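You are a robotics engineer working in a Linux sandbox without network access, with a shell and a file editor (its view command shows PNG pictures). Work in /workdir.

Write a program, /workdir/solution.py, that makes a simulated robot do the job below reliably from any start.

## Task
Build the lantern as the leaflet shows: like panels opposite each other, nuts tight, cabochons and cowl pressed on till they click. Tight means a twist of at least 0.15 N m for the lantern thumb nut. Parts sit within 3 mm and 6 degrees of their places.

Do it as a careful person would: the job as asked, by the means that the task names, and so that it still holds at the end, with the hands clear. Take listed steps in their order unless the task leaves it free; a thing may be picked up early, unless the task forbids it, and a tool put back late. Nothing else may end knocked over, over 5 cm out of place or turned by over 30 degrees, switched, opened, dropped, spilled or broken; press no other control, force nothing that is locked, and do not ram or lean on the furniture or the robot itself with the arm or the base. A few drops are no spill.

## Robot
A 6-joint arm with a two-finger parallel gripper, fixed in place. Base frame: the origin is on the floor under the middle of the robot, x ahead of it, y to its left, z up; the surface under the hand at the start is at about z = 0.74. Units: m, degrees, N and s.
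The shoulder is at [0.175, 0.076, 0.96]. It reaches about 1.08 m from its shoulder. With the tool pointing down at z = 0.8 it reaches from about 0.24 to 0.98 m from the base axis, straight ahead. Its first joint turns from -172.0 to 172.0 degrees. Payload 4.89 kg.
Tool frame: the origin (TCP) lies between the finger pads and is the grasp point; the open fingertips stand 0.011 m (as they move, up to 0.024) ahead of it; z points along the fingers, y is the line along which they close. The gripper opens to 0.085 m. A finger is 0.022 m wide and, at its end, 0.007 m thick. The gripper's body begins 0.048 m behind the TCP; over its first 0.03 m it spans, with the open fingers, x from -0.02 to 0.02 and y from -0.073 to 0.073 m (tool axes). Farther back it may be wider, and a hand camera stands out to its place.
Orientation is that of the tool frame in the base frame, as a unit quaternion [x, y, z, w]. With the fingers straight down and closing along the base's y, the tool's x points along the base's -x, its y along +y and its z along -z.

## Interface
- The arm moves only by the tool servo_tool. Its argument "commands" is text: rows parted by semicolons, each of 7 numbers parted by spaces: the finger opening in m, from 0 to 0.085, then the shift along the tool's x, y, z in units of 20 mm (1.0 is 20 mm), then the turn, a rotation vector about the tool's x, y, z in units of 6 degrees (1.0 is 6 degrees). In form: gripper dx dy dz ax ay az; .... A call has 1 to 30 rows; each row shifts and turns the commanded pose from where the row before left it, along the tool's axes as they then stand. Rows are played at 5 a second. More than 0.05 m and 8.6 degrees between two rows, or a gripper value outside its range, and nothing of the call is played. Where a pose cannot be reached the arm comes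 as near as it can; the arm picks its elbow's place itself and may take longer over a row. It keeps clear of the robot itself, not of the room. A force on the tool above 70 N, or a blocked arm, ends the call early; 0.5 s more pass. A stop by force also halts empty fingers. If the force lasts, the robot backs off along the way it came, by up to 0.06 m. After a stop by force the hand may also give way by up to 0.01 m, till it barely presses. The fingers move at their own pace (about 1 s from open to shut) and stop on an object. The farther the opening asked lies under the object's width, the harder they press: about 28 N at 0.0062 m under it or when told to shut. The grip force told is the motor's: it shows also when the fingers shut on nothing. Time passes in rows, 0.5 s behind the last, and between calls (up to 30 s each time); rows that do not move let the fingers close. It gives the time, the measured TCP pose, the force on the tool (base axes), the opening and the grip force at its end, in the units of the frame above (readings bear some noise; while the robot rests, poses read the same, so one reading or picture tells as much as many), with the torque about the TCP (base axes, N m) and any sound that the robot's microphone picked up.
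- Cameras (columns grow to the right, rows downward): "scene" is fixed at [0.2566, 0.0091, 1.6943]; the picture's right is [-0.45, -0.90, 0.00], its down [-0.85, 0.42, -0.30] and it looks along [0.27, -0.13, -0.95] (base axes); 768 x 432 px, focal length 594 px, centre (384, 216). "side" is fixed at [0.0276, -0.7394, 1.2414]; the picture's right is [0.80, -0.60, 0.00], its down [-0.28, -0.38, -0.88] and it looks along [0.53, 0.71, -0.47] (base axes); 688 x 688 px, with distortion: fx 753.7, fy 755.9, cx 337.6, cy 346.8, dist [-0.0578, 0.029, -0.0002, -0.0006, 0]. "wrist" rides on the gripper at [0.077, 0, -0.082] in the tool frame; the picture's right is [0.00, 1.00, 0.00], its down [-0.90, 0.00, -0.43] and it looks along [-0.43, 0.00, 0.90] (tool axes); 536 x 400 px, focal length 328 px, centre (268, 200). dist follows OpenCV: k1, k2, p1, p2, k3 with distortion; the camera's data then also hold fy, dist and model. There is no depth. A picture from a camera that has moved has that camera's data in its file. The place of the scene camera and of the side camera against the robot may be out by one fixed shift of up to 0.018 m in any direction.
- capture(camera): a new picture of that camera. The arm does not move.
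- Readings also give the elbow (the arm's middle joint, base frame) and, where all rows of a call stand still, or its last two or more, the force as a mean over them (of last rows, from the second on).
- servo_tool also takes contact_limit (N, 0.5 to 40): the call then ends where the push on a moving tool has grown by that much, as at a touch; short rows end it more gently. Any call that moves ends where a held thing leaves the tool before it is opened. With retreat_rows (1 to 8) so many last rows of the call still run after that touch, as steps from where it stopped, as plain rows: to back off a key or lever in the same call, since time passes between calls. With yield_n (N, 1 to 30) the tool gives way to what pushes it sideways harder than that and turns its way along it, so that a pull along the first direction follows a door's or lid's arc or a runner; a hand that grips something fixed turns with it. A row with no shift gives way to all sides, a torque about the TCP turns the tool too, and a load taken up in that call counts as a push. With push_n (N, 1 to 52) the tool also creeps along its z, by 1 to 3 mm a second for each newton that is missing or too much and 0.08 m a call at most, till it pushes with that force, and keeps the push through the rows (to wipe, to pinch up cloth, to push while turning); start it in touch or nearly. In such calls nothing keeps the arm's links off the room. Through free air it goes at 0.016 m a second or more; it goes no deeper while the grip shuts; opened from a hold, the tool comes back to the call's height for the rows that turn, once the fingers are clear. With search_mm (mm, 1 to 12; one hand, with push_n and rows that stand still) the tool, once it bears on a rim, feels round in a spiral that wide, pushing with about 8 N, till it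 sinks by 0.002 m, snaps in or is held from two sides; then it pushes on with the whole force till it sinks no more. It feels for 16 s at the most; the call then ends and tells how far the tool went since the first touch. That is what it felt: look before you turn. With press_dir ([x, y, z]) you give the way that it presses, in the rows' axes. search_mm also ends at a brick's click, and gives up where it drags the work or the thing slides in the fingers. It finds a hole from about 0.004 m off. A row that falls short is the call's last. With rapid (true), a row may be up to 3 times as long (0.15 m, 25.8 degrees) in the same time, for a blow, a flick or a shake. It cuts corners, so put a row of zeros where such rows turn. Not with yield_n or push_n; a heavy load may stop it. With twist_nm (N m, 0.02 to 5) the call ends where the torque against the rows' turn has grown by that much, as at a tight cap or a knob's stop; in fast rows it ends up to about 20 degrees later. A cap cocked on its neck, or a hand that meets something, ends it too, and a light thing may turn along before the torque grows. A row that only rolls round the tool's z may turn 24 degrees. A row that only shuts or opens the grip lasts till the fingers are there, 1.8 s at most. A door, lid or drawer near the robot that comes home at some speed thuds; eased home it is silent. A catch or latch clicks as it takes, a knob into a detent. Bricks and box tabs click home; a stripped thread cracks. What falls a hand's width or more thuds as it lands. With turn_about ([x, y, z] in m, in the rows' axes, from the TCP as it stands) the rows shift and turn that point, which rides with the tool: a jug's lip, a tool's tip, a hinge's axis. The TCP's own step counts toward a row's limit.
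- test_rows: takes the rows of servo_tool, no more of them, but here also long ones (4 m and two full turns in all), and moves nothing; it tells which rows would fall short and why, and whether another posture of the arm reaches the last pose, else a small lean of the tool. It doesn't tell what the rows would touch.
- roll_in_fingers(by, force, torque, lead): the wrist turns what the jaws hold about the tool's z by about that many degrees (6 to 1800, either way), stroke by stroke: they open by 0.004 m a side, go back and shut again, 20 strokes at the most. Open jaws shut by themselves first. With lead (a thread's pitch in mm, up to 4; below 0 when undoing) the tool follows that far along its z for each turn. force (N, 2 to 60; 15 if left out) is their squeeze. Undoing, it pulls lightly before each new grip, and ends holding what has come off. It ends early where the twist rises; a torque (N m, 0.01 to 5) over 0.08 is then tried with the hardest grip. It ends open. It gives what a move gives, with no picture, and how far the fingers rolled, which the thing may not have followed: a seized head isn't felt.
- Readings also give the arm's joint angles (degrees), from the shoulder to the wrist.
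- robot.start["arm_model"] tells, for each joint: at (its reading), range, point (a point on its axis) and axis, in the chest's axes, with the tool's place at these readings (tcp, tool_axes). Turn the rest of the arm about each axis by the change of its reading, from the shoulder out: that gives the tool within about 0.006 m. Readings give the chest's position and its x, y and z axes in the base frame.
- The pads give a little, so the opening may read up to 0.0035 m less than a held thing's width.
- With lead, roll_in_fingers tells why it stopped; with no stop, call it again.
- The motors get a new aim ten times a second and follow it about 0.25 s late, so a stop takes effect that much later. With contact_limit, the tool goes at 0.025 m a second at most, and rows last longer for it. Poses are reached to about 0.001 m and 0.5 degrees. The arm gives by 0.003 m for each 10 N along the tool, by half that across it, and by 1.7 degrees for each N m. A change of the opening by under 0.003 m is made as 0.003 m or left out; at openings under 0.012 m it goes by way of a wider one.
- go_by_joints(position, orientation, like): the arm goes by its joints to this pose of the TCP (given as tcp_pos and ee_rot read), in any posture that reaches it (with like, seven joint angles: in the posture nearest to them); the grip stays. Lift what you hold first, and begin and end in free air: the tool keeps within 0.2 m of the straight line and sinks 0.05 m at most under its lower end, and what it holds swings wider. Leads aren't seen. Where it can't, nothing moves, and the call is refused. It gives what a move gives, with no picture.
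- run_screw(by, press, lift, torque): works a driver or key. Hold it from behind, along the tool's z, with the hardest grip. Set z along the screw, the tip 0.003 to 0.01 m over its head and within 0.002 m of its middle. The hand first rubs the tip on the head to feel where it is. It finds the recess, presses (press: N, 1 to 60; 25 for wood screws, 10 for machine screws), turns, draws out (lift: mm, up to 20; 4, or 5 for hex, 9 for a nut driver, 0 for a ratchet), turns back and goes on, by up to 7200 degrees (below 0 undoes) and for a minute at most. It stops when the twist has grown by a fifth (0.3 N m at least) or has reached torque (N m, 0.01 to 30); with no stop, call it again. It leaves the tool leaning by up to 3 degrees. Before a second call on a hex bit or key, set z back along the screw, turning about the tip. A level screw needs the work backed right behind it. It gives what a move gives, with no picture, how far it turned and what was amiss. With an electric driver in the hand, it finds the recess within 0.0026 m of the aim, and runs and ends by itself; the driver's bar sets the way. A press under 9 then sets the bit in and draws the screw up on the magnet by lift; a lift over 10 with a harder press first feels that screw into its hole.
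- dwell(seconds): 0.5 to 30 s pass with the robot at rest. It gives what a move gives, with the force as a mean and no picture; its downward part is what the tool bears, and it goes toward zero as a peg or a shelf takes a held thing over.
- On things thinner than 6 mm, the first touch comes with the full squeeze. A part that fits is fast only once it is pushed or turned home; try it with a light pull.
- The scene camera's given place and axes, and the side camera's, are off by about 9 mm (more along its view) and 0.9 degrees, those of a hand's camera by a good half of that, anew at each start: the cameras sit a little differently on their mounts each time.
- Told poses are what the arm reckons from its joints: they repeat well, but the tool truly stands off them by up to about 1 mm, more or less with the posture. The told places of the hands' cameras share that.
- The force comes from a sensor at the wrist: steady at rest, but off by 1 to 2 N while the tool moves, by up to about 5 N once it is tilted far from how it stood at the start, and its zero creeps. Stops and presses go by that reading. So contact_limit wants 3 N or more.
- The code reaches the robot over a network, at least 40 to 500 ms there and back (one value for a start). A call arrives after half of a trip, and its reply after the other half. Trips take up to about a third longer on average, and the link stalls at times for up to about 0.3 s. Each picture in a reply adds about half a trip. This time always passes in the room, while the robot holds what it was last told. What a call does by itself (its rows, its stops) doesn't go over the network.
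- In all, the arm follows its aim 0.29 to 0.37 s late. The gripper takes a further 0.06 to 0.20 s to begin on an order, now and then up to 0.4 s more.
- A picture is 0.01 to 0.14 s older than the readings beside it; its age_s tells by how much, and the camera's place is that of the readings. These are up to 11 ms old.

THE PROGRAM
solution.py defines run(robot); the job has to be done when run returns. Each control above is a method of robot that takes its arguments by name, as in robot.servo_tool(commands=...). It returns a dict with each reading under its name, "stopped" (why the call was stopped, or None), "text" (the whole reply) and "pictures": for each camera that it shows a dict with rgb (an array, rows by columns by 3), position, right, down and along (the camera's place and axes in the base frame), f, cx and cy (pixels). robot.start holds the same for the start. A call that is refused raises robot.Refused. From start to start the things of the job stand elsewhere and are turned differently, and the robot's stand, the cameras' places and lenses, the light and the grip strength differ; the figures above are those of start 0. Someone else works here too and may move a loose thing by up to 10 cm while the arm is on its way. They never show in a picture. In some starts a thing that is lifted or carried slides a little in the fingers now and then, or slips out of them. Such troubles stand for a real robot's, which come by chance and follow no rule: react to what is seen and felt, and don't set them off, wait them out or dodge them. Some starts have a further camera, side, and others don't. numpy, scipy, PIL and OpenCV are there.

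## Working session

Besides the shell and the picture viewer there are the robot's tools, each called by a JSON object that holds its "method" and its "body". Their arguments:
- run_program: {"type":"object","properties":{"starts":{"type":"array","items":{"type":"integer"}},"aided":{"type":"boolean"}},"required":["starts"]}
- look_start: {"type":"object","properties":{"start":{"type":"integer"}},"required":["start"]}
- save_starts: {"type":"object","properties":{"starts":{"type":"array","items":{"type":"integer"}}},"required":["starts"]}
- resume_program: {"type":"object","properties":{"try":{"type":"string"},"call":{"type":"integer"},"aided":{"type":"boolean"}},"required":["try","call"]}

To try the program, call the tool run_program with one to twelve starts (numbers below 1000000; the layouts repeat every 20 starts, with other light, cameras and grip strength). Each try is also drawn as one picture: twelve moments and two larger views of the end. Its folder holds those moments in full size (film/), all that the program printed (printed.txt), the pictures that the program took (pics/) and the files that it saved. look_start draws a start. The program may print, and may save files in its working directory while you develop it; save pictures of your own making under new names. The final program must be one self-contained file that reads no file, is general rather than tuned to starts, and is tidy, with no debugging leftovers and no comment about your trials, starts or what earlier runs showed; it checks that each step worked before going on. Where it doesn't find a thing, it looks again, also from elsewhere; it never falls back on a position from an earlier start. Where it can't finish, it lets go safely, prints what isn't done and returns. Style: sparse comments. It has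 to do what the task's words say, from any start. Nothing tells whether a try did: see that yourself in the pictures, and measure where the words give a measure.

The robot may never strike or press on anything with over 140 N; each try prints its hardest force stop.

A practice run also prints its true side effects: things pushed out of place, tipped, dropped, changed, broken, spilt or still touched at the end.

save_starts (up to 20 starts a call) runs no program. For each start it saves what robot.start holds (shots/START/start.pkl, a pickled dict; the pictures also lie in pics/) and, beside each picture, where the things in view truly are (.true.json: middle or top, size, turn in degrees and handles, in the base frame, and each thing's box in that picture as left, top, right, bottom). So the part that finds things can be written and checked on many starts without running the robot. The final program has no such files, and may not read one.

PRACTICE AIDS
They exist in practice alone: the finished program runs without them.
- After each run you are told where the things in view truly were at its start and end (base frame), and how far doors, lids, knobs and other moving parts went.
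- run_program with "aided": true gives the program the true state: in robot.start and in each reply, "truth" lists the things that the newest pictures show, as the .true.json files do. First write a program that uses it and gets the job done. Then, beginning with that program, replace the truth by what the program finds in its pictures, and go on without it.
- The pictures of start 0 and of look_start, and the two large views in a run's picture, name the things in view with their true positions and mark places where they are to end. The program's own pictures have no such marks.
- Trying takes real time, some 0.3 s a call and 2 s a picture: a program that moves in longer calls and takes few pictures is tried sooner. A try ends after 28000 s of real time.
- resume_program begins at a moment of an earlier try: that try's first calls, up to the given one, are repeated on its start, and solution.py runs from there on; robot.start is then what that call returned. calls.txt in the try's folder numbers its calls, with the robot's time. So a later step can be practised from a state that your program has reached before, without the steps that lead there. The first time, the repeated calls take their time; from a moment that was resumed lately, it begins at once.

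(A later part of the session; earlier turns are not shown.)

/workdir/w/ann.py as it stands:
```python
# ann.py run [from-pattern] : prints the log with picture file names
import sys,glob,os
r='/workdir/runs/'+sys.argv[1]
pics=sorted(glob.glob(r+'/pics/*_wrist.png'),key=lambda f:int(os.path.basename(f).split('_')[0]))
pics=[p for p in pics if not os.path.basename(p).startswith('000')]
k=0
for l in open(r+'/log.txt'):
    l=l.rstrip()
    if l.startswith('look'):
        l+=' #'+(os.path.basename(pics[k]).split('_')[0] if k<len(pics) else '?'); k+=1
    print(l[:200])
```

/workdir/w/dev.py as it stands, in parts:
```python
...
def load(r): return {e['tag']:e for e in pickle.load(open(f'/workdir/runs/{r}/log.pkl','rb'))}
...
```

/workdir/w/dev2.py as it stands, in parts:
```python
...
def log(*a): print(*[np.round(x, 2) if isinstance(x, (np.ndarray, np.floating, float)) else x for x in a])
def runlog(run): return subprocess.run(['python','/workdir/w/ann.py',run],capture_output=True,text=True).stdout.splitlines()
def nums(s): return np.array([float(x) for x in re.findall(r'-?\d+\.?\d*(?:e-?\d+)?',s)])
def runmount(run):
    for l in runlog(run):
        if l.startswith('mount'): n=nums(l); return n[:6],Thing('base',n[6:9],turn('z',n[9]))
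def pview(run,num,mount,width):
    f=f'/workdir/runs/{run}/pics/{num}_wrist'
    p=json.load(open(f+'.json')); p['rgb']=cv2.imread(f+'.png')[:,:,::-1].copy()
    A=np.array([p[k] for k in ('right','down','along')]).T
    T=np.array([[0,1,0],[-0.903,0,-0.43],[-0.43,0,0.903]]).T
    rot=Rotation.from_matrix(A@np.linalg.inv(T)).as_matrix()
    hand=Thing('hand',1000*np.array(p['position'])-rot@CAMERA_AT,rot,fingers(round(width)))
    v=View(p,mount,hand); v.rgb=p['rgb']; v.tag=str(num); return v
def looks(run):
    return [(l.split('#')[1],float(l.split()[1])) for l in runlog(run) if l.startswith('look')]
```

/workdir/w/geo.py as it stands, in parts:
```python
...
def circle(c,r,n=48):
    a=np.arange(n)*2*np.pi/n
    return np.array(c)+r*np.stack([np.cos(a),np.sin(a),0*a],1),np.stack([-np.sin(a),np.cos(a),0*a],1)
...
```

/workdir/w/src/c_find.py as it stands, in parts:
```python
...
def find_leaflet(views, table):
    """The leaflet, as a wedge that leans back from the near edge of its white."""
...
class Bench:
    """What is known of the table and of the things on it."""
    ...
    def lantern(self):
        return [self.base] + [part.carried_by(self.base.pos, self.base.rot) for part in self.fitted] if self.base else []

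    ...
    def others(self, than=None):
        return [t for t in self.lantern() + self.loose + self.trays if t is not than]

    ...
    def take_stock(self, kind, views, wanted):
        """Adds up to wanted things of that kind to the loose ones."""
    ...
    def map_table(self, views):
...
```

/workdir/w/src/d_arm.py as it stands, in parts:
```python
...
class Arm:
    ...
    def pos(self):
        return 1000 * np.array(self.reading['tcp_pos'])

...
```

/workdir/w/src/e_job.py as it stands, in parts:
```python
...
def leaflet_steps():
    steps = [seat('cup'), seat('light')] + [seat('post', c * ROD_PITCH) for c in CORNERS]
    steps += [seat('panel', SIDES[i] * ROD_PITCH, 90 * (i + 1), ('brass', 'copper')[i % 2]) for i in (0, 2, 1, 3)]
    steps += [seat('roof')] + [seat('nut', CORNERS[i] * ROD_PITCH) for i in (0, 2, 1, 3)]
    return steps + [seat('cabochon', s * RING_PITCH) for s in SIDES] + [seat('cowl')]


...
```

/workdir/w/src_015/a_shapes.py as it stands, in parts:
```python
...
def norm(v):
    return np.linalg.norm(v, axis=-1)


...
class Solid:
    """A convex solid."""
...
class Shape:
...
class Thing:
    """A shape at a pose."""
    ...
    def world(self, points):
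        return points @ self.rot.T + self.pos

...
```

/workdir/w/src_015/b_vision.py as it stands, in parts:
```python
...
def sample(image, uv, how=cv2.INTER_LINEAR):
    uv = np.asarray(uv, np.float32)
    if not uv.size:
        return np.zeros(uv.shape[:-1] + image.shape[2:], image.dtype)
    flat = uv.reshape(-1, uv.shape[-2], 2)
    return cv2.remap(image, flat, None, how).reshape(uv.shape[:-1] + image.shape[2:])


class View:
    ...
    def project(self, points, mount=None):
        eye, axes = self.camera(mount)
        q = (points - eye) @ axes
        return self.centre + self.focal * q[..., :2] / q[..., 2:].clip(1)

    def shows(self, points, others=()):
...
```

View /workdir/w/a.png

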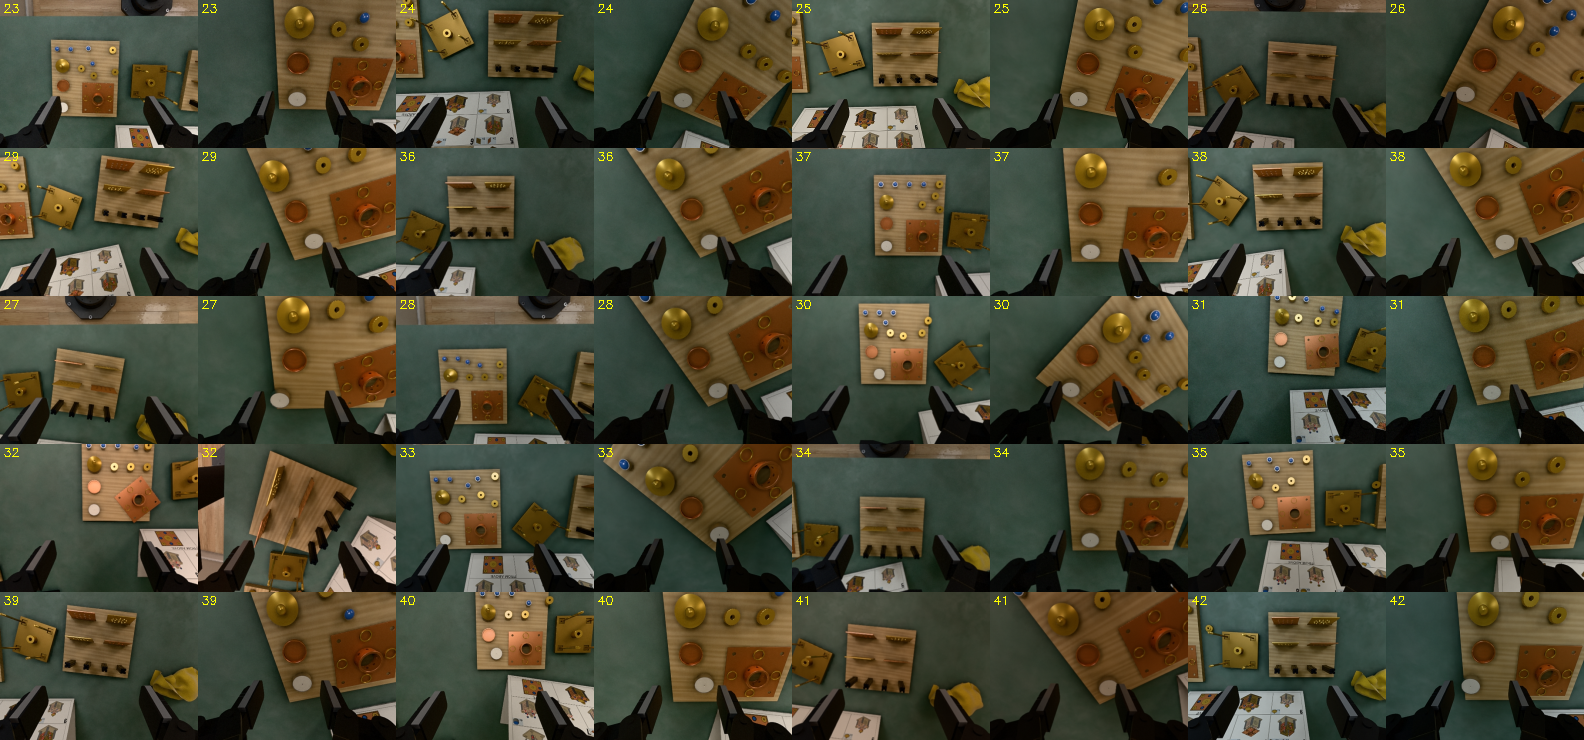

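```bash
cd /workdir/w; export OMP_NUM_THREADS=1 OPENBLAS_NUM_THREADS=1; cat > t19.py <<'E'
exec(open('/workdir/w/dev2.py').read())
runs=[os.path.basename(r) for r in sorted(glob.glob('/workdir/runs/01[458]_*'))]
runs=[r for r in runs if r not in('015_start27','015_start28','015_start30','015_start34')]
def lg(p): 
    p=np.array(p,float); return np.array([np.log(p[0]/p[1]),np.log(p[2]/p[1]),p[1]])
for run in runs:
    L=looks(run); mount,base=runmount(run)
    out=[]
    for n,w in L[:7]+L[12:60:8]:
        rgb=cv2.imread(f'/workdir/runs/{run}/pics/{n}_wrist.png')[:,:,::-1].astype('f4')
        s=cv2.resize(rgb,None,fx=.125,fy=.125,interpolation=cv2.INTER_AREA).reshape(-1,3)+1e-3
        g=(s[:,1]>1.08*s[:,0])&(s[:,1]>s[:,2]*.95)&(s[:,1]>25)
        out.append([*lg(np.median(s[g],0)),g.mean()] if g.any() else [0]*4)
    out=np.array(out)
    print(run[4:],'table sweep',out[:7].mean(0),out[:7].std(0)[:3],'close',out[7:].mean(0),out[7:].std(0)[:3])
E
python t19.py
```

```text
start0 table sweep [-0.25 -0.24 60.58  0.5 ] [0.   0.02 4.86] close [-0.26 -0.25 60.34  0.44] [0.03 0.03 7.07]
start15 table sweep [-0.24 -0.15 77.54  0.53] [0.01 0.01 3.39] close [-0.27 -0.18 71.69  0.36] [ 0.03  0.04 12.44]
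start2 table sweep [-0.25 -0.17 73.07  0.53] [0.02 0.01 2.44] close [-0.3  -0.23 62.22  0.35] [0.04 0.06 8.61]
start23 table sweep [-0.2  -0.14 82.84  0.45] [0.02 0.01 4.52] close [-0.25 -0.17 67.1   0.38] [0.03 0.02 5.79]
start24 table sweep [-0.33 -0.2  58.69  0.49] [0.03 0.02 4.8 ] close [-0.35 -0.21 56.94  0.43] [0.01 0.01 4.23]
start25 table sweep [-0.21 -0.2  81.28  0.56] [0.02 0.01 3.95] close [-0.24 -0.24 68.91  0.39] [0.02 0.04 7.33]
start26 table sweep [-0.22 -0.22 58.4   0.47] [0.02 0.02 2.29] close [-0.25 -0.25 54.67  0.34] [0.01 0.01 2.52]
start29 table sweep [-0.23 -0.19 79.25  0.56] [0.02 0.01 6.5 ] close [-0.27 -0.23 69.72  0.42] [0.01 0.02 4.87]
start36 table sweep [-0.25 -0.16 72.14  0.52] [0.02 0.02 3.38] close [-0.27 -0.17 67.74  0.45] [0.02 0.02 6.12]
start37 table sweep [-0.23 -0.16 76.17  0.55] [0.02 0.01 3.87] close [-0.27 -0.2  70.16  0.39] [0.03 0.03 9.44]
start38 table sweep [-0.26 -0.16 77.01  0.54] [0.02 0.01 4.57] close [-0.27 -0.19 68.82  0.36] [0.03 0.04 9.87]
start27 table sweep [-0.23 -0.2  75.45  0.4 ] [0.01 0.01 3.02] close [-0.27 -0.23 68.28  0.39] [0.01 0.01 4.56]
start28 table sweep [-0.27 -0.15 71.87  0.4 ] [0.02 0.01 4.1 ] close [-0.32 -0.19 60.65  0.37] [0.02 0.03 4.32]
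start30 table sweep [-0.22 -0.19 78.04  0.53] [0.02 0.01 4.76] close [-0.25 -0.22 68.54  0.35] [ 0.03  0.04 10.86]
start31 table sweep [-0.36 -0.13 70.69  0.52] [0.01 0.01 4.91] close [-0.37 -0.14 68.98  0.42] [0.02 0.03 4.64]
start32 table sweep [-0.15 -0.19 74.94  0.46] [0.01 0.01 4.92] close [-0.17 -0.23 66.13  0.35] [0.02 0.03 5.23]
start33 table sweep [-0.3  -0.14 68.54  0.53] [0.02 0.02 5.1 ] close [-0.36 -0.17 59.02  0.42] [0.02 0.04 6.21]
start34 table sweep [-0.27 -0.18 72.57  0.46] [0.02 0.02 3.13] close [-0.34 -0.23 57.3   0.38] [0.04 0.03 7.16]
start35 table sweep [-0.24 -0.2  71.45  0.53] [0.01 0.02 3.03] close [-0.28 -0.23 64.72  0.35] [0.03 0.05 6.54]
start39 table sweep [-0.19 -0.19 69.26  0.53] [0.02 0.01 5.2 ] close [-0.22 -0.23 64.99  0.35] [0.03 0.05 7.81]
start40 table sweep [-0.2  -0.23 74.15  0.49] [0.01 0.02 6.09] close [-0.21 -0.25 72.39  0.35] [0.02 0.04 6.21]
start41 table sweep [-0.12 -0.3  60.97  0.41] [0.01 0.02 2.87] close [-0.14 -0.31 58.49  0.43] [0.02 0.03 2.74]
start42 table sweep [-0.33 -0.1  76.12  0.54] [0.02 0.01 3.  ] close [-0.4  -0.15 62.66  0.36] [0.03 0.03 6.56]
```

```bash
cd /workdir/w; export OMP_NUM_THREADS=1 OPENBLAS_NUM_THREADS=1; cat > t20.py <<'E'
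# dataset: per run, the loose things at the survey and which of them are still loose at each look
exec(open('/workdir/w/dev2.py').read())
def log(*a): pass
runs=[os.path.basename(r) for r in sorted(glob.glob('/workdir/runs/01[458]_*'))]
runs=[r for r in runs if r not in('015_start27','015_start28','015_start30','015_start34')]
k=int(sys.argv[1]); out={}
for run in runs[k::2]:
    mount,base=runmount(run); b=Bench(); L=looks(run)
    vs=[pview(run,n,mount,w) for n,w in L[:12]]
    b.base=base; b.table=base.pos[2]-14; b.scenery=find_leaflet(vs,b.table); b.map_table(vs)
    for kind,n in (('roof',1),('post',4),('panel',4),('cowl',1),('cup',1),('light',1),('nut',4),('cabochon',4)): b.take_stock(kind,vs,n)
    out[run]=dict(loose=[(t.kind,t.pos,t.rot,t.metal) for t in b.loose],trays=[(t.pos,t.rot,t.shape.corners) for t in b.trays],leaflet=[(t.pos,t.rot,t.shape.corners) for t in b.scenery])
    print(run,len(b.loose),[t.metal for t in b.loose if t.metal],flush=True)
pickle.dump(out,open(f'stock{k}.pkl','wb'))
E
(python t20.py 0 > o0.txt 2>&1 & python t20.py 1 > o1.txt 2>&1; wait); cat o0.txt o1.txt
```

```text
014_start0 20 ['copper', 'brass', 'copper', 'brass']
014_start2 20 ['copper', 'copper', 'brass', 'brass']
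015_start24 20 ['copper', 'brass', 'brass', 'copper']
015_start26 20 ['copper', 'brass', 'copper', 'brass']
015_start36 20 ['brass', 'copper', 'brass', 'copper']
015_start38 20 ['copper', 'brass', 'copper', 'brass']
018_start28 20 ['copper', 'brass', 'copper', 'brass']
018_start31 20 ['brass', 'brass', 'copper', 'brass']
018_start33 20 ['copper', 'brass', 'brass', 'copper']
018_start35 20 ['copper', 'copper', 'brass', 'brass']
018_start40 20 ['copper', 'brass', 'copper', 'brass']
018_start42 20 ['copper', 'copper', 'brass', 'brass']
014_start15 20 ['copper', 'brass', 'copper', 'brass']
015_start23 20 ['copper', 'copper', 'brass', 'brass']
015_start25 20 ['copper', 'copper', 'brass', 'brass']
015_start29 20 ['brass', 'copper', 'copper', 'brass']
015_start37 20 ['copper', 'brass', 'copper', 'brass']
018_start27 20 ['copper', 'copper', 'brass', 'brass']
018_start30 20 ['brass', 'copper', 'brass', 'copper']
018_start32 20 ['copper', 'brass', 'copper', 'copper']
018_start34 20 ['copper', 'brass', 'brass', 'copper']
018_start39 20 ['copper', 'brass', 'copper', 'brass']
018_start41 20 ['copper', 'brass', 'copper', 'brass']
```

```bash
cd /workdir/w; export OMP_NUM_THREADS=1 OPENBLAS_NUM_THREADS=1; cat > dev3.py <<'E'
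exec(open('/workdir/w/dev2.py').read())
STOCK={**pickle.load(open('/workdir/w/stock0.pkl','rb')),**pickle.load(open('/workdir/w/stock1.pkl','rb'))}
def bench_of(run):
    mount,base=runmount(run); b=Bench(); b.base=base; b.table=base.pos[2]-14; s=STOCK[run]
    b.loose=[Thing(k,p,r) for k,p,r,m in s['loose']]
    b.trays=[Thing('tray',p,r,Shape('wood',[Solid(c)])) for p,r,c in s['trays']]
    b.scenery=[Thing('leaflet',p,r,Shape('white',[Solid(c)])) for p,r,c in s['leaflet']]
    return mount,b
def timeline(run):
    """yields (num,width,bench,step) for each look until the first setback, with taken things removed"""
    mount,b=bench_of(run); steps=leaflet_steps(); k=-1; last=None; held=False
    for l in runlog(run):
        if l.startswith('SETBACK'):
            return
        if l.startswith('=='): k+=1; b.fitted=steps[:k]
        if l.startswith('  confirm'):
            kind=l.split()[1]; p=nums(l)[:3]
            c=[t for t in b.loose if t.kind==kind]
            last=min(c,key=lambda t:norm(t.pos-p)) if c else None
        if l.startswith('  held') and last in b.loose: b.loose.remove(last)
        if l.startswith('look'): yield l.split('#')[1],float(l.split()[1]),mount,b,k
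E
cat > t21.py <<'E'
exec(open('/workdir/w/dev3.py').read())
k=int(sys.argv[1]); rows=[]; rng=np.random.default_rng(0)
for run in sorted(STOCK)[k::2]:
    for num,w,mount,b,step in timeline(run):
        v=pview(run,num,mount,w); img=cv2.GaussianBlur(v.rgb.astype('f4'),(0,0),.7)
        all_=b.others()
        def add(name,i,P,others):
            P=P[v.shows(P,others)]
            if len(P)>5: rows.append((run,num,step,name,i,sample(img,v.project(P),cv2.INTER_NEAREST)))
        for t in b.loose:
            add(t.kind,tuple(t.pos.round()),t.world(t.shape.inside),[o for o in all_ if o is not t])
        for t in b.lantern():
            add('L'+t.kind,tuple(t.pos.round()),t.world(t.shape.inside),[o for o in all_ if norm(o.pos-t.pos)>0.01])
        for t in b.trays:
            lo,hi=t.shape.corners.min(0),t.shape.corners.max(0)
            add('wood',0,t.world(np.c_[rng.uniform(lo[:2]+5,hi[:2]-5,(100,2)),np.zeros(100)]),[o for o in all_ if o.kind!='tray'])
        P=np.c_[rng.uniform([330,-600],[650,200],(200,2)),np.full(200,b.table)]
        add('table',0,P,all_+b.scenery)
pickle.dump(rows,open(f'px{k}.pkl','wb'))
E
(python t21.py 0 > o0.txt 2>&1 & python t21.py 1 > o1.txt 2>&1; wait); cat o0.txt o1.txt; ls -la px*; python -c "import matplotlib; print(matplotlib.__version__)"
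```

```text
-rw-r--r-- 1 agent agent 4232532 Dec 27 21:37 px0.pkl
-rw-r--r-- 1 agent agent 4895249 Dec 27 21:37 px1.pklTraceback (most recent call last):
  File "<string>", line 1, in <module>
    import matplotlib; print(matplotlib.__version__)
    ^^^^^^^^^^^^^^^^^
ModuleNotFoundError: No module named 'matplotlib'
```

```bash
cd /workdir/w; cat > px.py <<'E'
import pickle,numpy as np,cv2,collections
np.set_printoptions(precision=2,suppress=True,linewidth=200)
rows=pickle.load(open('px0.pkl','rb'))+pickle.load(open('px1.pkl','rb'))
runs=sorted({r[0] for r in rows})
def ch(p,o=6): p=p+o; return np.log(p[...,0]/p[...,1]),np.log(p[...,2]/p[...,1])
table={u:np.median(np.vstack([r[5] for r in rows if r[0]==u and r[3]=='table' and r[2]<0][:7]),0) for u in runs}
metal={}
for u in runs:
    d=collections.defaultdict(list)
    for r in rows:
        if r[0]==u and r[3]=='panel' and r[2]<0: d[r[4]].append(r[5])
    red={k:np.median(ch(np.vstack(v))[0]) for k,v in d.items()}
    for i,k in enumerate(sorted(red,key=red.get)): metal[u,k]='bpanel' if i<2 else 'cpanel'
    if __name__=='__main__': print(u,table[u],np.array(sorted(red.values())))
rows=[(r[0],r[1],r[2],metal.get((r[0],r[4]),r[3]) if r[3]=='panel' else r[3],r[4],r[5]) for r in rows]
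REF=np.exp(np.mean(np.log(list(table.values())),0))
if __name__=='__main__':
    print(REF)
    col=dict(table=(0,160,0),wood=(140,140,140),bpanel=(0,255,255),cpanel=(0,0,255),roof=(255,0,255),cup=(128,0,255),nut=(0,180,180),cowl=(0,120,120),Lbase=(100,255,200),light=(255,255,255),cabochon=(255,100,0),post=(80,40,0))
    ims=[]
    for mode in (0,1):
        im=np.zeros((800,780,3),'u1')
        X=lambda a:int(300+a*420); Y=lambda b:int(200-b*240)
        for a in np.arange(-.6,1.2,.2): cv2.line(im,(X(a),0),(X(a),800),(40,40,40)); cv2.putText(im,f'{a:.1f}',(X(a),795),0,.35,(200,200,200))
        for b in np.arange(-2.4,.9,.4): cv2.line(im,(0,Y(b)),(800,Y(b)),(40,40,40)); cv2.putText(im,f'{b:.1f}',(0,Y(b)),0,.35,(200,200,200))
        for r in rows:
            if r[3] in col:
                g=(REF/table[r[0]]) if mode else np.ones(3); g=g/g[1]
                a,b=ch(np.median(r[5],0)*g); cv2.circle(im,(X(a),Y(b)),1,col[r[3]],-1)
        ims.append(im)
    cv2.imwrite('a.png',np.hstack(ims))
E
python px.py
```

```text
014_start0 [49.13 62.32 49.77] [0.38 0.41 0.55 0.61]
014_start15 [64.18 80.82 70.9 ] [0.33 0.34 0.51 0.52]
014_start2 [59.73 76.4  65.8 ] [0.33 0.34 0.53 0.54]
015_start23 [75.58 89.81 77.93] [0.35 0.36 0.53 0.54]
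015_start24 [42.26 58.85 48.84] [0.32 0.35 0.48 0.54]
015_start25 [68.56 84.   71.03] [0.36 0.36 0.55 0.57]
015_start26 [56.52 66.64 53.38] [0.41 0.42 0.57 0.63]
015_start29 [61.89 77.71 64.82] [0.37 0.4  0.54 0.57]
015_start36 [61.39 77.41 68.06] [0.35 0.36 0.5  0.55]
015_start37 [66.26 81.57 71.44] [0.32 0.37 0.58 0.59]
015_start38 [62.59 80.29 69.48] [0.34 0.35 0.52 0.56]
018_start27 [75.4  87.47 68.9 ] [0.36 0.38 0.57 0.58]
018_start28 [66.42 82.59 69.46] [0.3  0.34 0.53 0.54]
018_start30 [67.87 83.72 71.29] [0.36 0.36 0.54 0.55]
018_start31 [49.6  71.71 64.17] [0.24 0.28 0.48 0.48]
018_start32 [63.66 72.84 59.87] [0.29 0.44 0.55 0.57]
018_start33 [56.16 74.68 66.25] [0.32 0.34 0.53 0.53]
018_start34 [62.96 79.15 66.37] [0.33 0.33 0.48 0.53]
018_start35 [58.66 73.97 61.9 ] [0.35 0.36 0.51 0.54]
018_start39 [59.26 70.69 59.34] [0.38 0.39 0.55 0.6 ]
018_start40 [61.08 74.3  60.14] [0.33 0.39 0.49 0.58]
018_start41 [61.62 66.54 52.14] [0.47 0.48 0.57 0.66]
018_start42 [56.65 78.86 72.39] [0.28 0.28 0.48 0.49]
[60.7  75.8  64.03]
```

View /workdir/w/a.png

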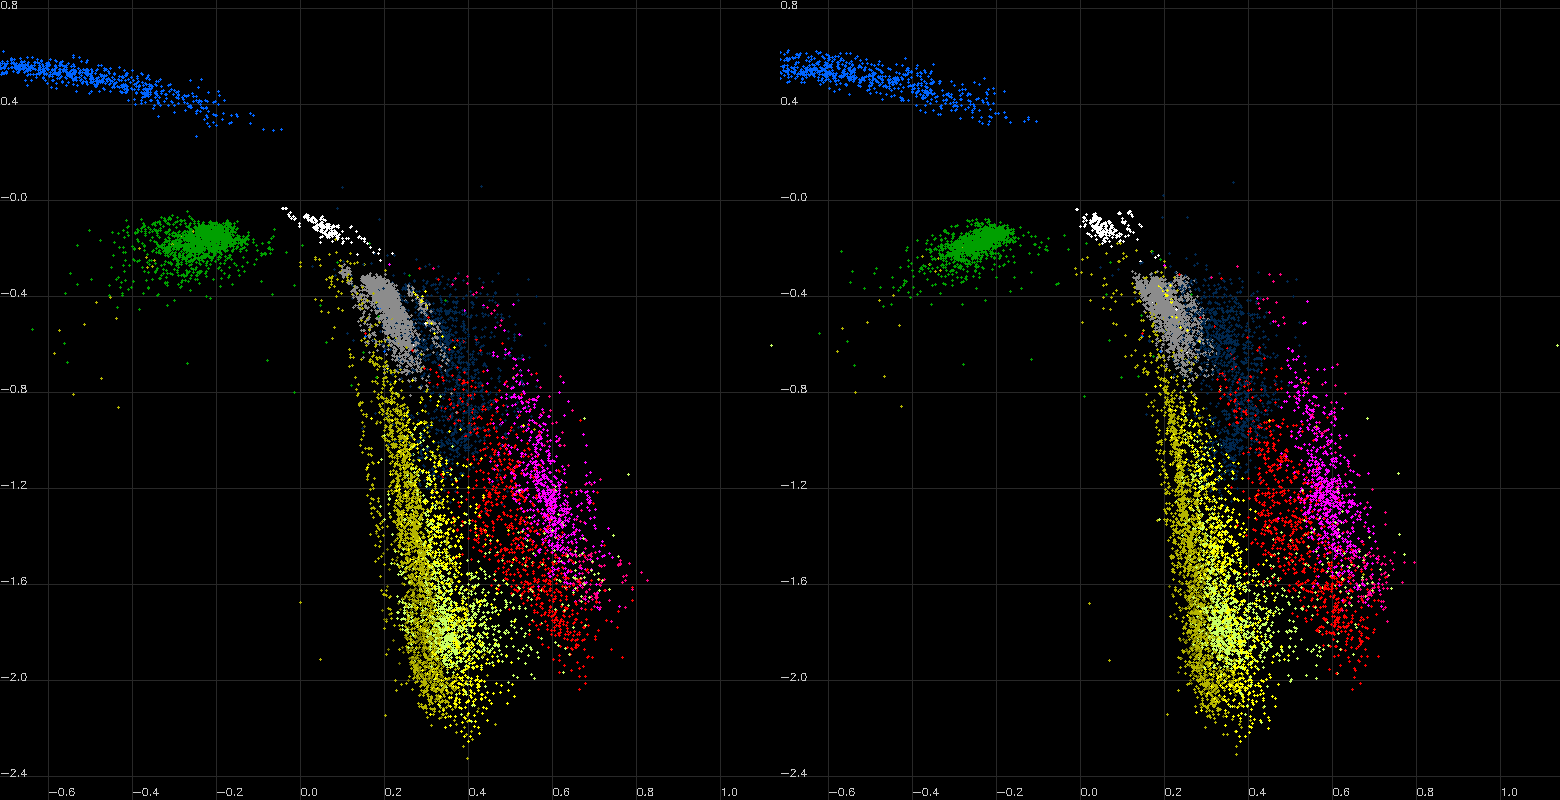

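```bash
cd /workdir/w; python ann.py 018_start32 | sed -n 13,50p; cat > t22.py <<'E'
from px import *
import glob,os,subprocess
def tablecol(run):
    pics=sorted(glob.glob(f'/workdir/runs/{run}/pics/*_wrist.png'))[1:8]
    s=np.vstack([cv2.resize(cv2.imread(p)[:,:,::-1].astype('f4'),None,fx=.125,fy=.125,interpolation=cv2.INTER_AREA).reshape(-1,3) for p in pics])
    g=(s[:,1]>s[:,0])&(s[:,1]>.9*s[:,2])&(s[:,1]>25)&(s[:,1]<130)
    return np.median(s[g],0)
T={u:tablecol(u) for u in runs}; pickle.dump(T,open('T.pkl','wb'))
for u in runs:
    med=lambda n,f=lambda r:r[2]<0:np.median(np.vstack([r[5] for r in rows if r[0]==u and r[3]==n and f(r)]),0)
    t=T[u]; g=np.array([60,76,64])/t; g=g/g[1]
    print(u[4:].ljust(8),t.round(),np.array(ch(t)),*[f'{n} {np.array(ch(med(n)))} {np.array(ch(med(n)*g))} {med(n)[1]:.0f}' for n in ('light','wood')])
E
python t22.py
```

```text
mount [ 1.14 -1.95 -4.25 -0.58 -0.26 -0.55] [ 464.47 -107.17  753.88] 6.24
  found roof [ 534.51 -286.91  753.8 ] 0 0.76 99
  found post [522.4  129.91 743.7 ] 0 0.72 99
  found post [527.3  183.4  743.78] 0 0.69 54
  found post [511.25  22.51 743.64] 0 0.69 108
  found post [516.75  76.47 743.67] 0 0.66 54
  found panel [364.76  61.99 744.12] 1 0.84 99
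  found panel [435.59  54.11 743.55] 2 0.78 71
  found panel [446.98 167.37 743.82] 2 0.73 114
  found panel [371.49 110.68 744.02] 2 0.43 99
  found panel [439.69 108.37 743.79] 1 0.33 99
  found panel [915.54 454.37 754.28] 42 0.37 99
  found panel [ 364.89 -424.32  740.5 ] 79 0.33 99
  found cowl [ 419.41 -438.09  753.98] 0 0.65 99
  found cup [ 491.35 -437.97  743.84] 0 0.77 99
  found light [ 569.74 -437.93  753.73] 0 0.91 99
  way up 0.22
  way up 0.22
  way up 0.21
  way up 0.23
  way up 0.05
  found nut [ 361.48 -264.15  753.97] 0 0.78 99
  found nut [ 427.47 -318.23  753.61] 0 0.78 85
  found nut [ 427.48 -372.1   753.75] 0 0.78 54
  found nut [ 427.41 -264.12  753.47] 0 0.77 54
  found cabochon [ 365.32 -301.94  753.86] 0 0.8 99
  found cabochon [ 360.92 -408.89  753.92] 0 0.78 107
  found cabochon [ 361.49 -362.33  753.89] 0 0.77 47
  found cabochon [ 361.27 -455.25  753.87] 0 0.76 46
look 85.1 #033
look 85.1 #035
look 85.1 #038
  found panel [377.03 174.88 743.74] 2 0.8 70
== cup 74.0
look 56.4 #041
  confirm cup [ 490.96 -437.86  743.8 ] [-0.39  0.11 -0.04] 0.0 0.0 0.68
look 56.4 #044
  confirm cup [ 491.07 -438.11  743.9 ] [ 0.12 -0.25  0.09] 0.0 0.0 0.67
start0   [48. 61. 48.] [-0.23 -0.21] light [ 0.08 -0.11] [ 0.09 -0.05] 171 wood [ 0.24 -0.45] [ 0.25 -0.39] 92
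start15  [61. 77. 66.] [-0.22 -0.14] light [ 0.03 -0.08] [ 0.03 -0.1 ] 190 wood [ 0.18 -0.37] [ 0.18 -0.39] 107
start2   [57. 73. 62.] [-0.23 -0.16] light [ 0.02 -0.08] [ 0.04 -0.08] 185 wood [ 0.18 -0.41] [ 0.19 -0.41] 101
start23  [68. 82. 71.] [-0.18 -0.13] light [ 0.06 -0.09] [ 0.02 -0.12] 178 wood [ 0.21 -0.38] [ 0.17 -0.41] 110
start24  [43. 59. 49.] [-0.29 -0.17] light [ 0.01 -0.07] [ 0.1  -0.06] 161 wood [ 0.17 -0.43] [ 0.25 -0.41] 87
start25  [65. 81. 66.] [-0.2  -0.18] light [ 0.05 -0.11] [ 0.03 -0.08] 189 wood [ 0.21 -0.44] [ 0.19 -0.41] 110
start26  [47. 58. 46.] [-0.19 -0.2 ] light [ 0.09 -0.12] [ 0.07 -0.07] 148 wood [ 0.26 -0.47] [ 0.24 -0.42] 82
start29  [62. 78. 64.] [-0.21 -0.18] light [ 0.07 -0.11] [ 0.06 -0.09] 186 wood [ 0.22 -0.43] [ 0.21 -0.42] 113
start36  [56. 72. 61.] [-0.23 -0.15] light [ 0.04 -0.08] [ 0.05 -0.09] 168 wood [ 0.19 -0.42] [ 0.21 -0.42] 95
start37  [61. 76. 65.] [-0.21 -0.15] light [ 0.06 -0.08] [ 0.05 -0.09] 186 wood [ 0.21 -0.4 ] [ 0.21 -0.41] 107
start38  [60. 77. 66.] [-0.23 -0.14] light [ 0.03 -0.07] [ 0.05 -0.09] 183 wood [ 0.19 -0.4 ] [ 0.21 -0.41] 105
start27  [60. 75. 61.] [-0.21 -0.19] light [ 0.07 -0.11] [ 0.05 -0.08] 175 wood [ 0.22 -0.45] [ 0.21 -0.42] 103
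start28  [54. 71. 61.] [-0.24 -0.14] light [ 0.02 -0.07] [ 0.05 -0.09] 167 wood [ 0.18 -0.42] [ 0.21 -0.44] 93
start30  [62. 78. 64.] [-0.2  -0.18] light [ 0.05 -0.09] [ 0.04 -0.08] 179 wood [ 0.21 -0.43] [ 0.2  -0.41] 106
start31  [50. 72. 63.] [-0.32 -0.11] light [-0.04 -0.04] [ 0.07 -0.08] 182 wood [ 0.12 -0.35] [ 0.23 -0.4 ] 104
start32  [64. 74. 61.] [-0.14 -0.18] light [ 0.12 -0.11] [ 0.04 -0.09] 195 wood [ 0.3  -0.46] [ 0.21 -0.44] 95
start33  [50. 68. 58.] [-0.27 -0.13] light [ 0.02 -0.06] [ 0.07 -0.09] 162 wood [ 0.18 -0.41] [ 0.24 -0.44] 91
start34  [56. 73. 61.] [-0.25 -0.16] light [ 0.03 -0.09] [ 0.06 -0.08] 176 wood [ 0.19 -0.43] [ 0.22 -0.42] 101
start35  [57. 72. 59.] [-0.22 -0.19] light [ 0.04 -0.09] [ 0.04 -0.06] 175 wood [ 0.2  -0.44] [ 0.21 -0.41] 101
start39  [58. 70. 58.] [-0.17 -0.18] light [ 0.07 -0.1 ] [ 0.02 -0.08] 164 wood [ 0.23 -0.43] [ 0.18 -0.41] 95
start40  [61. 74. 59.] [-0.18 -0.21] light [ 0.06 -0.11] [ 0.03 -0.06] 191 wood [ 0.22 -0.43] [ 0.18 -0.38] 105
start41  [55. 62. 46.] [-0.1  -0.26] light [ 0.15 -0.17] [ 0.03 -0.06] 148 wood [ 0.32 -0.52] [ 0.2  -0.42] 88
start42  [55. 76. 69.] [-0.3  -0.09] light [-0.03 -0.04] [ 0.06 -0.11] 178 wood [ 0.12 -0.34] [ 0.21 -0.41] 106
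```

```bash
cd /workdir/w; cat > t23.py <<'E'
from px import *
T=pickle.load(open('T.pkl','rb'))
def gain(u):
    g=np.array([60,76,64])/T[u]; return (g/g[1])**0.8*g[1]
def old(p,u):
    r,g,b=(p+6).T
    red, blue, light = np.log(r / g), np.log(b / g), np.maximum(np.maximum(r, g), b)
    dark = light < 42
    copper = ~dark & ((red > 0.34 - 0.11 * blue) | ((r > 235) & (red > 0.12) & (red > -0.8 * blue)))
    brass = ~dark & ~copper & (((red > 0.05) & ((blue < -1.25) | (g - b > 62))) | ((r > 238) & (blue < -0.12)))
    green = (red < -0.1) & (blue < 0.05) & (light > 20)
    return dict(copper=copper, brass=brass, metal=brass | copper, green=green, black=dark & ~green,
                   white=(light > 70) & (red > -0.09) & (red < 0.16) & (abs(blue) < 0.22),
                   blue=(blue > 0.2) & (red < -0.1) & (b > 28),
                   wood=~dark & ~copper & ~brass & (red > 0.08) & (blue < -0.2))
def new(p,u):
    glare=p[:,0]>230
    r,g,b=(p*gain(u)+6).T
    red, blue, light = np.log(r / g), np.log(b / g), np.maximum(np.maximum(r, g), b)
    dark = light < 42
    copper = ~dark & ((red > 0.30 - 0.08 * blue) | (glare & (red > 0.1) & (red > -0.7 * blue)))
    brass = ~dark & ~copper & (((red > 0.05) & ((blue < -1.1) | (g - b > 58))) | (glare & (blue < -0.12)))
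    green = (red < -0.08) & (blue < 0.05) & (light > 20)
    return dict(copper=copper, brass=brass, metal=brass | copper, green=green, black=dark & ~green,
                   white=(light > 70) & (red > -0.08) & (red < 0.19) & (abs(blue) < 0.24),
                   blue=(blue > 0.2) & (red < -0.1) & (b > 28),
                   wood=~dark & ~copper & ~brass & (red > 0.08) & (blue < -0.24))
def report(f):
  for close in (0,1):
    print('close' if close else 'survey')
    for name,cls in dict(table='green white blue black',wood='wood metal brass copper white',bpanel='metal brass copper',cpanel='metal copper brass',Lpanel='metal',roof='copper brass',Lroof='copper brass',cup='copper brass',Lcup='copper',nut='brass copper',Lnut='brass copper',cowl='brass',Lbase='brass copper',light='white',Llight='white',cabochon='blue',post='black',Lpost='black').items():
        R=[r for r in rows if r[3]==name and (r[2]>=0)==close]
        if not R: continue
        C=[f(r[5],r[0]) for r in R]; s=''
        for c in cls.split():
            m=np.array([x[c].mean() for x in C]); per=[m[[r[0]==u for r in R]].mean() for u in runs if any(r[0]==u for r in R)]
            s+=f' | {c} {min(per):.2f}-{max(per):.2f} p5 {np.percentile(m,5):.2f}'
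        print(' ',name.ljust(8),s)
if __name__=='__main__':
    for f in (old,new): report(f)
E
python t23.py
```

```text
survey
  table     | green 0.41-1.00 p5 0.55 | white 0.00-0.35 p5 0.00 | blue 0.00-0.00 p5 0.00 | black 0.00-0.02 p5 0.00
  wood      | wood 0.96-1.00 p5 0.92 | metal 0.00-0.03 p5 0.00 | brass 0.00-0.02 p5 0.00 | copper 0.00-0.01 p5 0.00 | white 0.00-0.00 p5 0.00
  bpanel    | metal 0.46-0.87 p5 0.04 | brass 0.45-0.87 p5 0.03 | copper 0.00-0.07 p5 0.00
  cpanel    | metal 0.55-0.98 p5 0.13 | copper 0.34-0.98 p5 0.06 | brass 0.00-0.23 p5 0.00
  roof      | copper 0.78-0.99 p5 0.80 | brass 0.00-0.08 p5 0.00
  cup       | copper 0.74-1.00 p5 0.98 | brass 0.00-0.00 p5 0.00
  nut       | brass 0.90-0.99 p5 0.88 | copper 0.00-0.01 p5 0.00
  cowl      | brass 0.97-1.00 p5 0.97
  Lbase     | brass 0.74-0.98 p5 0.63 | copper 0.00-0.04 p5 0.00
  light     | white 0.46-0.91 p5 0.44
  cabochon  | blue 0.80-1.00 p5 0.90
  post      | black 0.86-0.98 p5 0.51
close
  table     | green 0.54-1.00 p5 0.80 | white 0.00-0.28 p5 0.00 | blue 0.00-0.00 p5 0.00 | black 0.00-0.03 p5 0.00
  wood      | wood 0.97-1.00 p5 0.90 | metal 0.00-0.03 p5 0.00 | brass 0.00-0.02 p5 0.00 | copper 0.00-0.01 p5 0.00 | white 0.00-0.00 p5 0.00
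  bpanel    | metal 0.49-1.00 p5 0.12 | brass 0.47-1.00 p5 0.12 | copper 0.00-0.02 p5 0.00
  cpanel    | metal 0.58-0.92 p5 0.17 | copper 0.23-0.91 p5 0.07 | brass 0.01-0.38 p5 0.00
  Lpanel    | metal 0.27-0.96 p5 0.33
  roof      | copper 0.86-0.96 p5 0.82 | brass 0.00-0.08 p5 0.00
  Lroof     | copper 0.87-1.00 p5 0.71 | brass 0.00-0.11 p5 0.00
  cup       | copper 0.97-1.00 p5 0.97 | brass 0.00-0.00 p5 0.00
  Lcup      | copper 0.52-0.86 p5 0.08
  nut       | brass 0.77-1.00 p5 0.80 | copper 0.00-0.02 p5 0.00
  Lnut      | brass 0.89-0.96 p5 0.78 | copper 0.02-0.08 p5 0.00
  cowl      | brass 0.96-1.00 p5 0.95
  Lbase     | brass 0.66-0.93 p5 0.14 | copper 0.00-0.22 p5 0.00
  light     | white 0.00-0.90 p5 0.36
  Llight    | white 0.76-0.99 p5 0.00
  cabochon  | blue 0.90-0.99 p5 0.94
  post      | black 0.97-1.00 p5 0.95
  Lpost     | black 0.69-0.94 p5 0.20
survey
  table     | green 0.70-1.00 p5 0.65 | white 0.00-0.06 p5 0.00 | blue 0.00-0.00 p5 0.00 | black 0.00-0.02 p5 0.00
  wood      | wood 0.95-0.99 p5 0.90 | metal 0.01-0.05 p5 0.00 | brass 0.00-0.03 p5 0.00 | copper 0.00-0.02 p5 0.00 | white 0.00-0.00 p5 0.00
  bpanel    | metal 0.54-0.96 p5 0.25 | brass 0.50-0.92 p5 0.22 | copper 0.00-0.24 p5 0.00
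  cpanel    | metal 0.83-1.00 p5 0.83 | copper 0.83-1.00 p5 0.81 | brass 0.00-0.03 p5 0.00
  roof      | copper 0.95-0.99 p5 0.90 | brass 0.00-0.04 p5 0.00
  cup       | copper 1.00-1.00 p5 1.00 | brass 0.00-0.00 p5 0.00
  nut       | brass 0.96-0.99 p5 0.93 | copper 0.00-0.03 p5 0.00
  cowl      | brass 0.99-1.00 p5 0.98
  Lbase     | brass 0.89-0.99 p5 0.88 | copper 0.01-0.10 p5 0.00
  light     | white 0.43-0.91 p5 0.48
  cabochon  | blue 0.92-1.00 p5 0.93
  post      | black 0.79-0.94 p5 0.46
close
  table     | green 0.85-1.00 p5 0.82 | white 0.00-0.04 p5 0.00 | blue 0.00-0.00 p5 0.00 | black 0.00-0.03 p5 0.00
  wood      | wood 0.94-0.98 p5 0.87 | metal 0.01-0.06 p5 0.00 | brass 0.01-0.06 p5 0.00 | copper 0.00-0.02 p5 0.00 | white 0.00-0.00 p5 0.00
  bpanel    | metal 0.55-1.00 p5 0.35 | brass 0.52-1.00 p5 0.33 | copper 0.00-0.11 p5 0.00
  cpanel    | metal 0.88-0.99 p5 0.67 | copper 0.81-0.99 p5 0.59 | brass 0.00-0.10 p5 0.00
  Lpanel    | metal 0.43-0.96 p5 0.41
  roof      | copper 0.92-0.99 p5 0.88 | brass 0.01-0.07 p5 0.00
  Lroof     | copper 0.88-1.00 p5 0.75 | brass 0.00-0.10 p5 0.00
  cup       | copper 0.99-1.00 p5 1.00 | brass 0.00-0.00 p5 0.00
  Lcup      | copper 0.54-0.87 p5 0.15
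  nut       | brass 0.79-1.00 p5 0.87 | copper 0.00-0.02 p5 0.00
  Lnut      | brass 0.87-0.95 p5 0.74 | copper 0.05-0.11 p5 0.00
  cowl      | brass 0.96-1.00 p5 0.97
  Lbase     | brass 0.55-1.00 p5 0.00 | copper 0.00-0.38 p5 0.00
  light     | white 0.73-0.90 p5 0.64
  Llight    | white 0.76-0.99 p5 0.00
  cabochon  | blue 0.90-1.00 p5 0.93
  post      | black 0.96-1.00 p5 0.94
  Lpost     | black 0.69-0.94 p5 0.22
```

```bash
cd /workdir/w; cat > t24.py <<'E'
from t23 import *
def P(names): return np.vstack([r[5]*gain(r[0]) for r in rows if r[3] in names])
def hist(p,fx,fy,rx,ry):
    h=np.histogram2d(fy(p),fx(p),bins=(130,130),range=(ry,rx))[0][::-1]; h=h/h.sum()
    return np.clip(np.log10(h+1e-9)+4.6,0,2)/2
ims=[]
red=lambda p:ch(p)[0]; blue=lambda p:ch(p)[1]; G=lambda p:p[:,1]
for sets in ((('wood',),('bpanel',),('cpanel',)),(('wood',),('nut','Lbase','cowl'),('roof','cup'))):
  row=[]
  for fx,fy,rx,ry in ((red,blue,(-.1,.9),(-2.4,0)),(G,blue,(0,260),(-2.4,0)),(G,red,(0,260),(-.1,.9))):
    im=cv2.resize((255*np.dstack([hist(P(s),fx,fy,rx,ry) for s in sets])).astype('u1'),None,fx=4,fy=4,interpolation=cv2.INTER_NEAREST)
    for a in np.linspace(*rx,11 if rx[1]<1 else 14): x=int((a-rx[0])/np.ptp(rx)*520); cv2.line(im,(x,0),(x,520),(60,60,60)); cv2.putText(im,f'{a:.1f}' if rx[1]<1 else f'{a:.0f}',(x,515),0,.35,(255,255,255))
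    for a in np.linspace(*ry,13 if ry[0]<-1 else 11): y=520-int((a-ry[0])/np.ptp(ry)*520); cv2.line(im,(0,y),(520,y),(60,60,60)); cv2.putText(im,f'{a:.1f}',(0,y),0,.35,(255,255,255))
    row.append(im)
  ims.append(np.hstack(row))
cv2.imwrite('a.png',np.vstack(ims))
E
python t24.py
```

```text
(no output)
```

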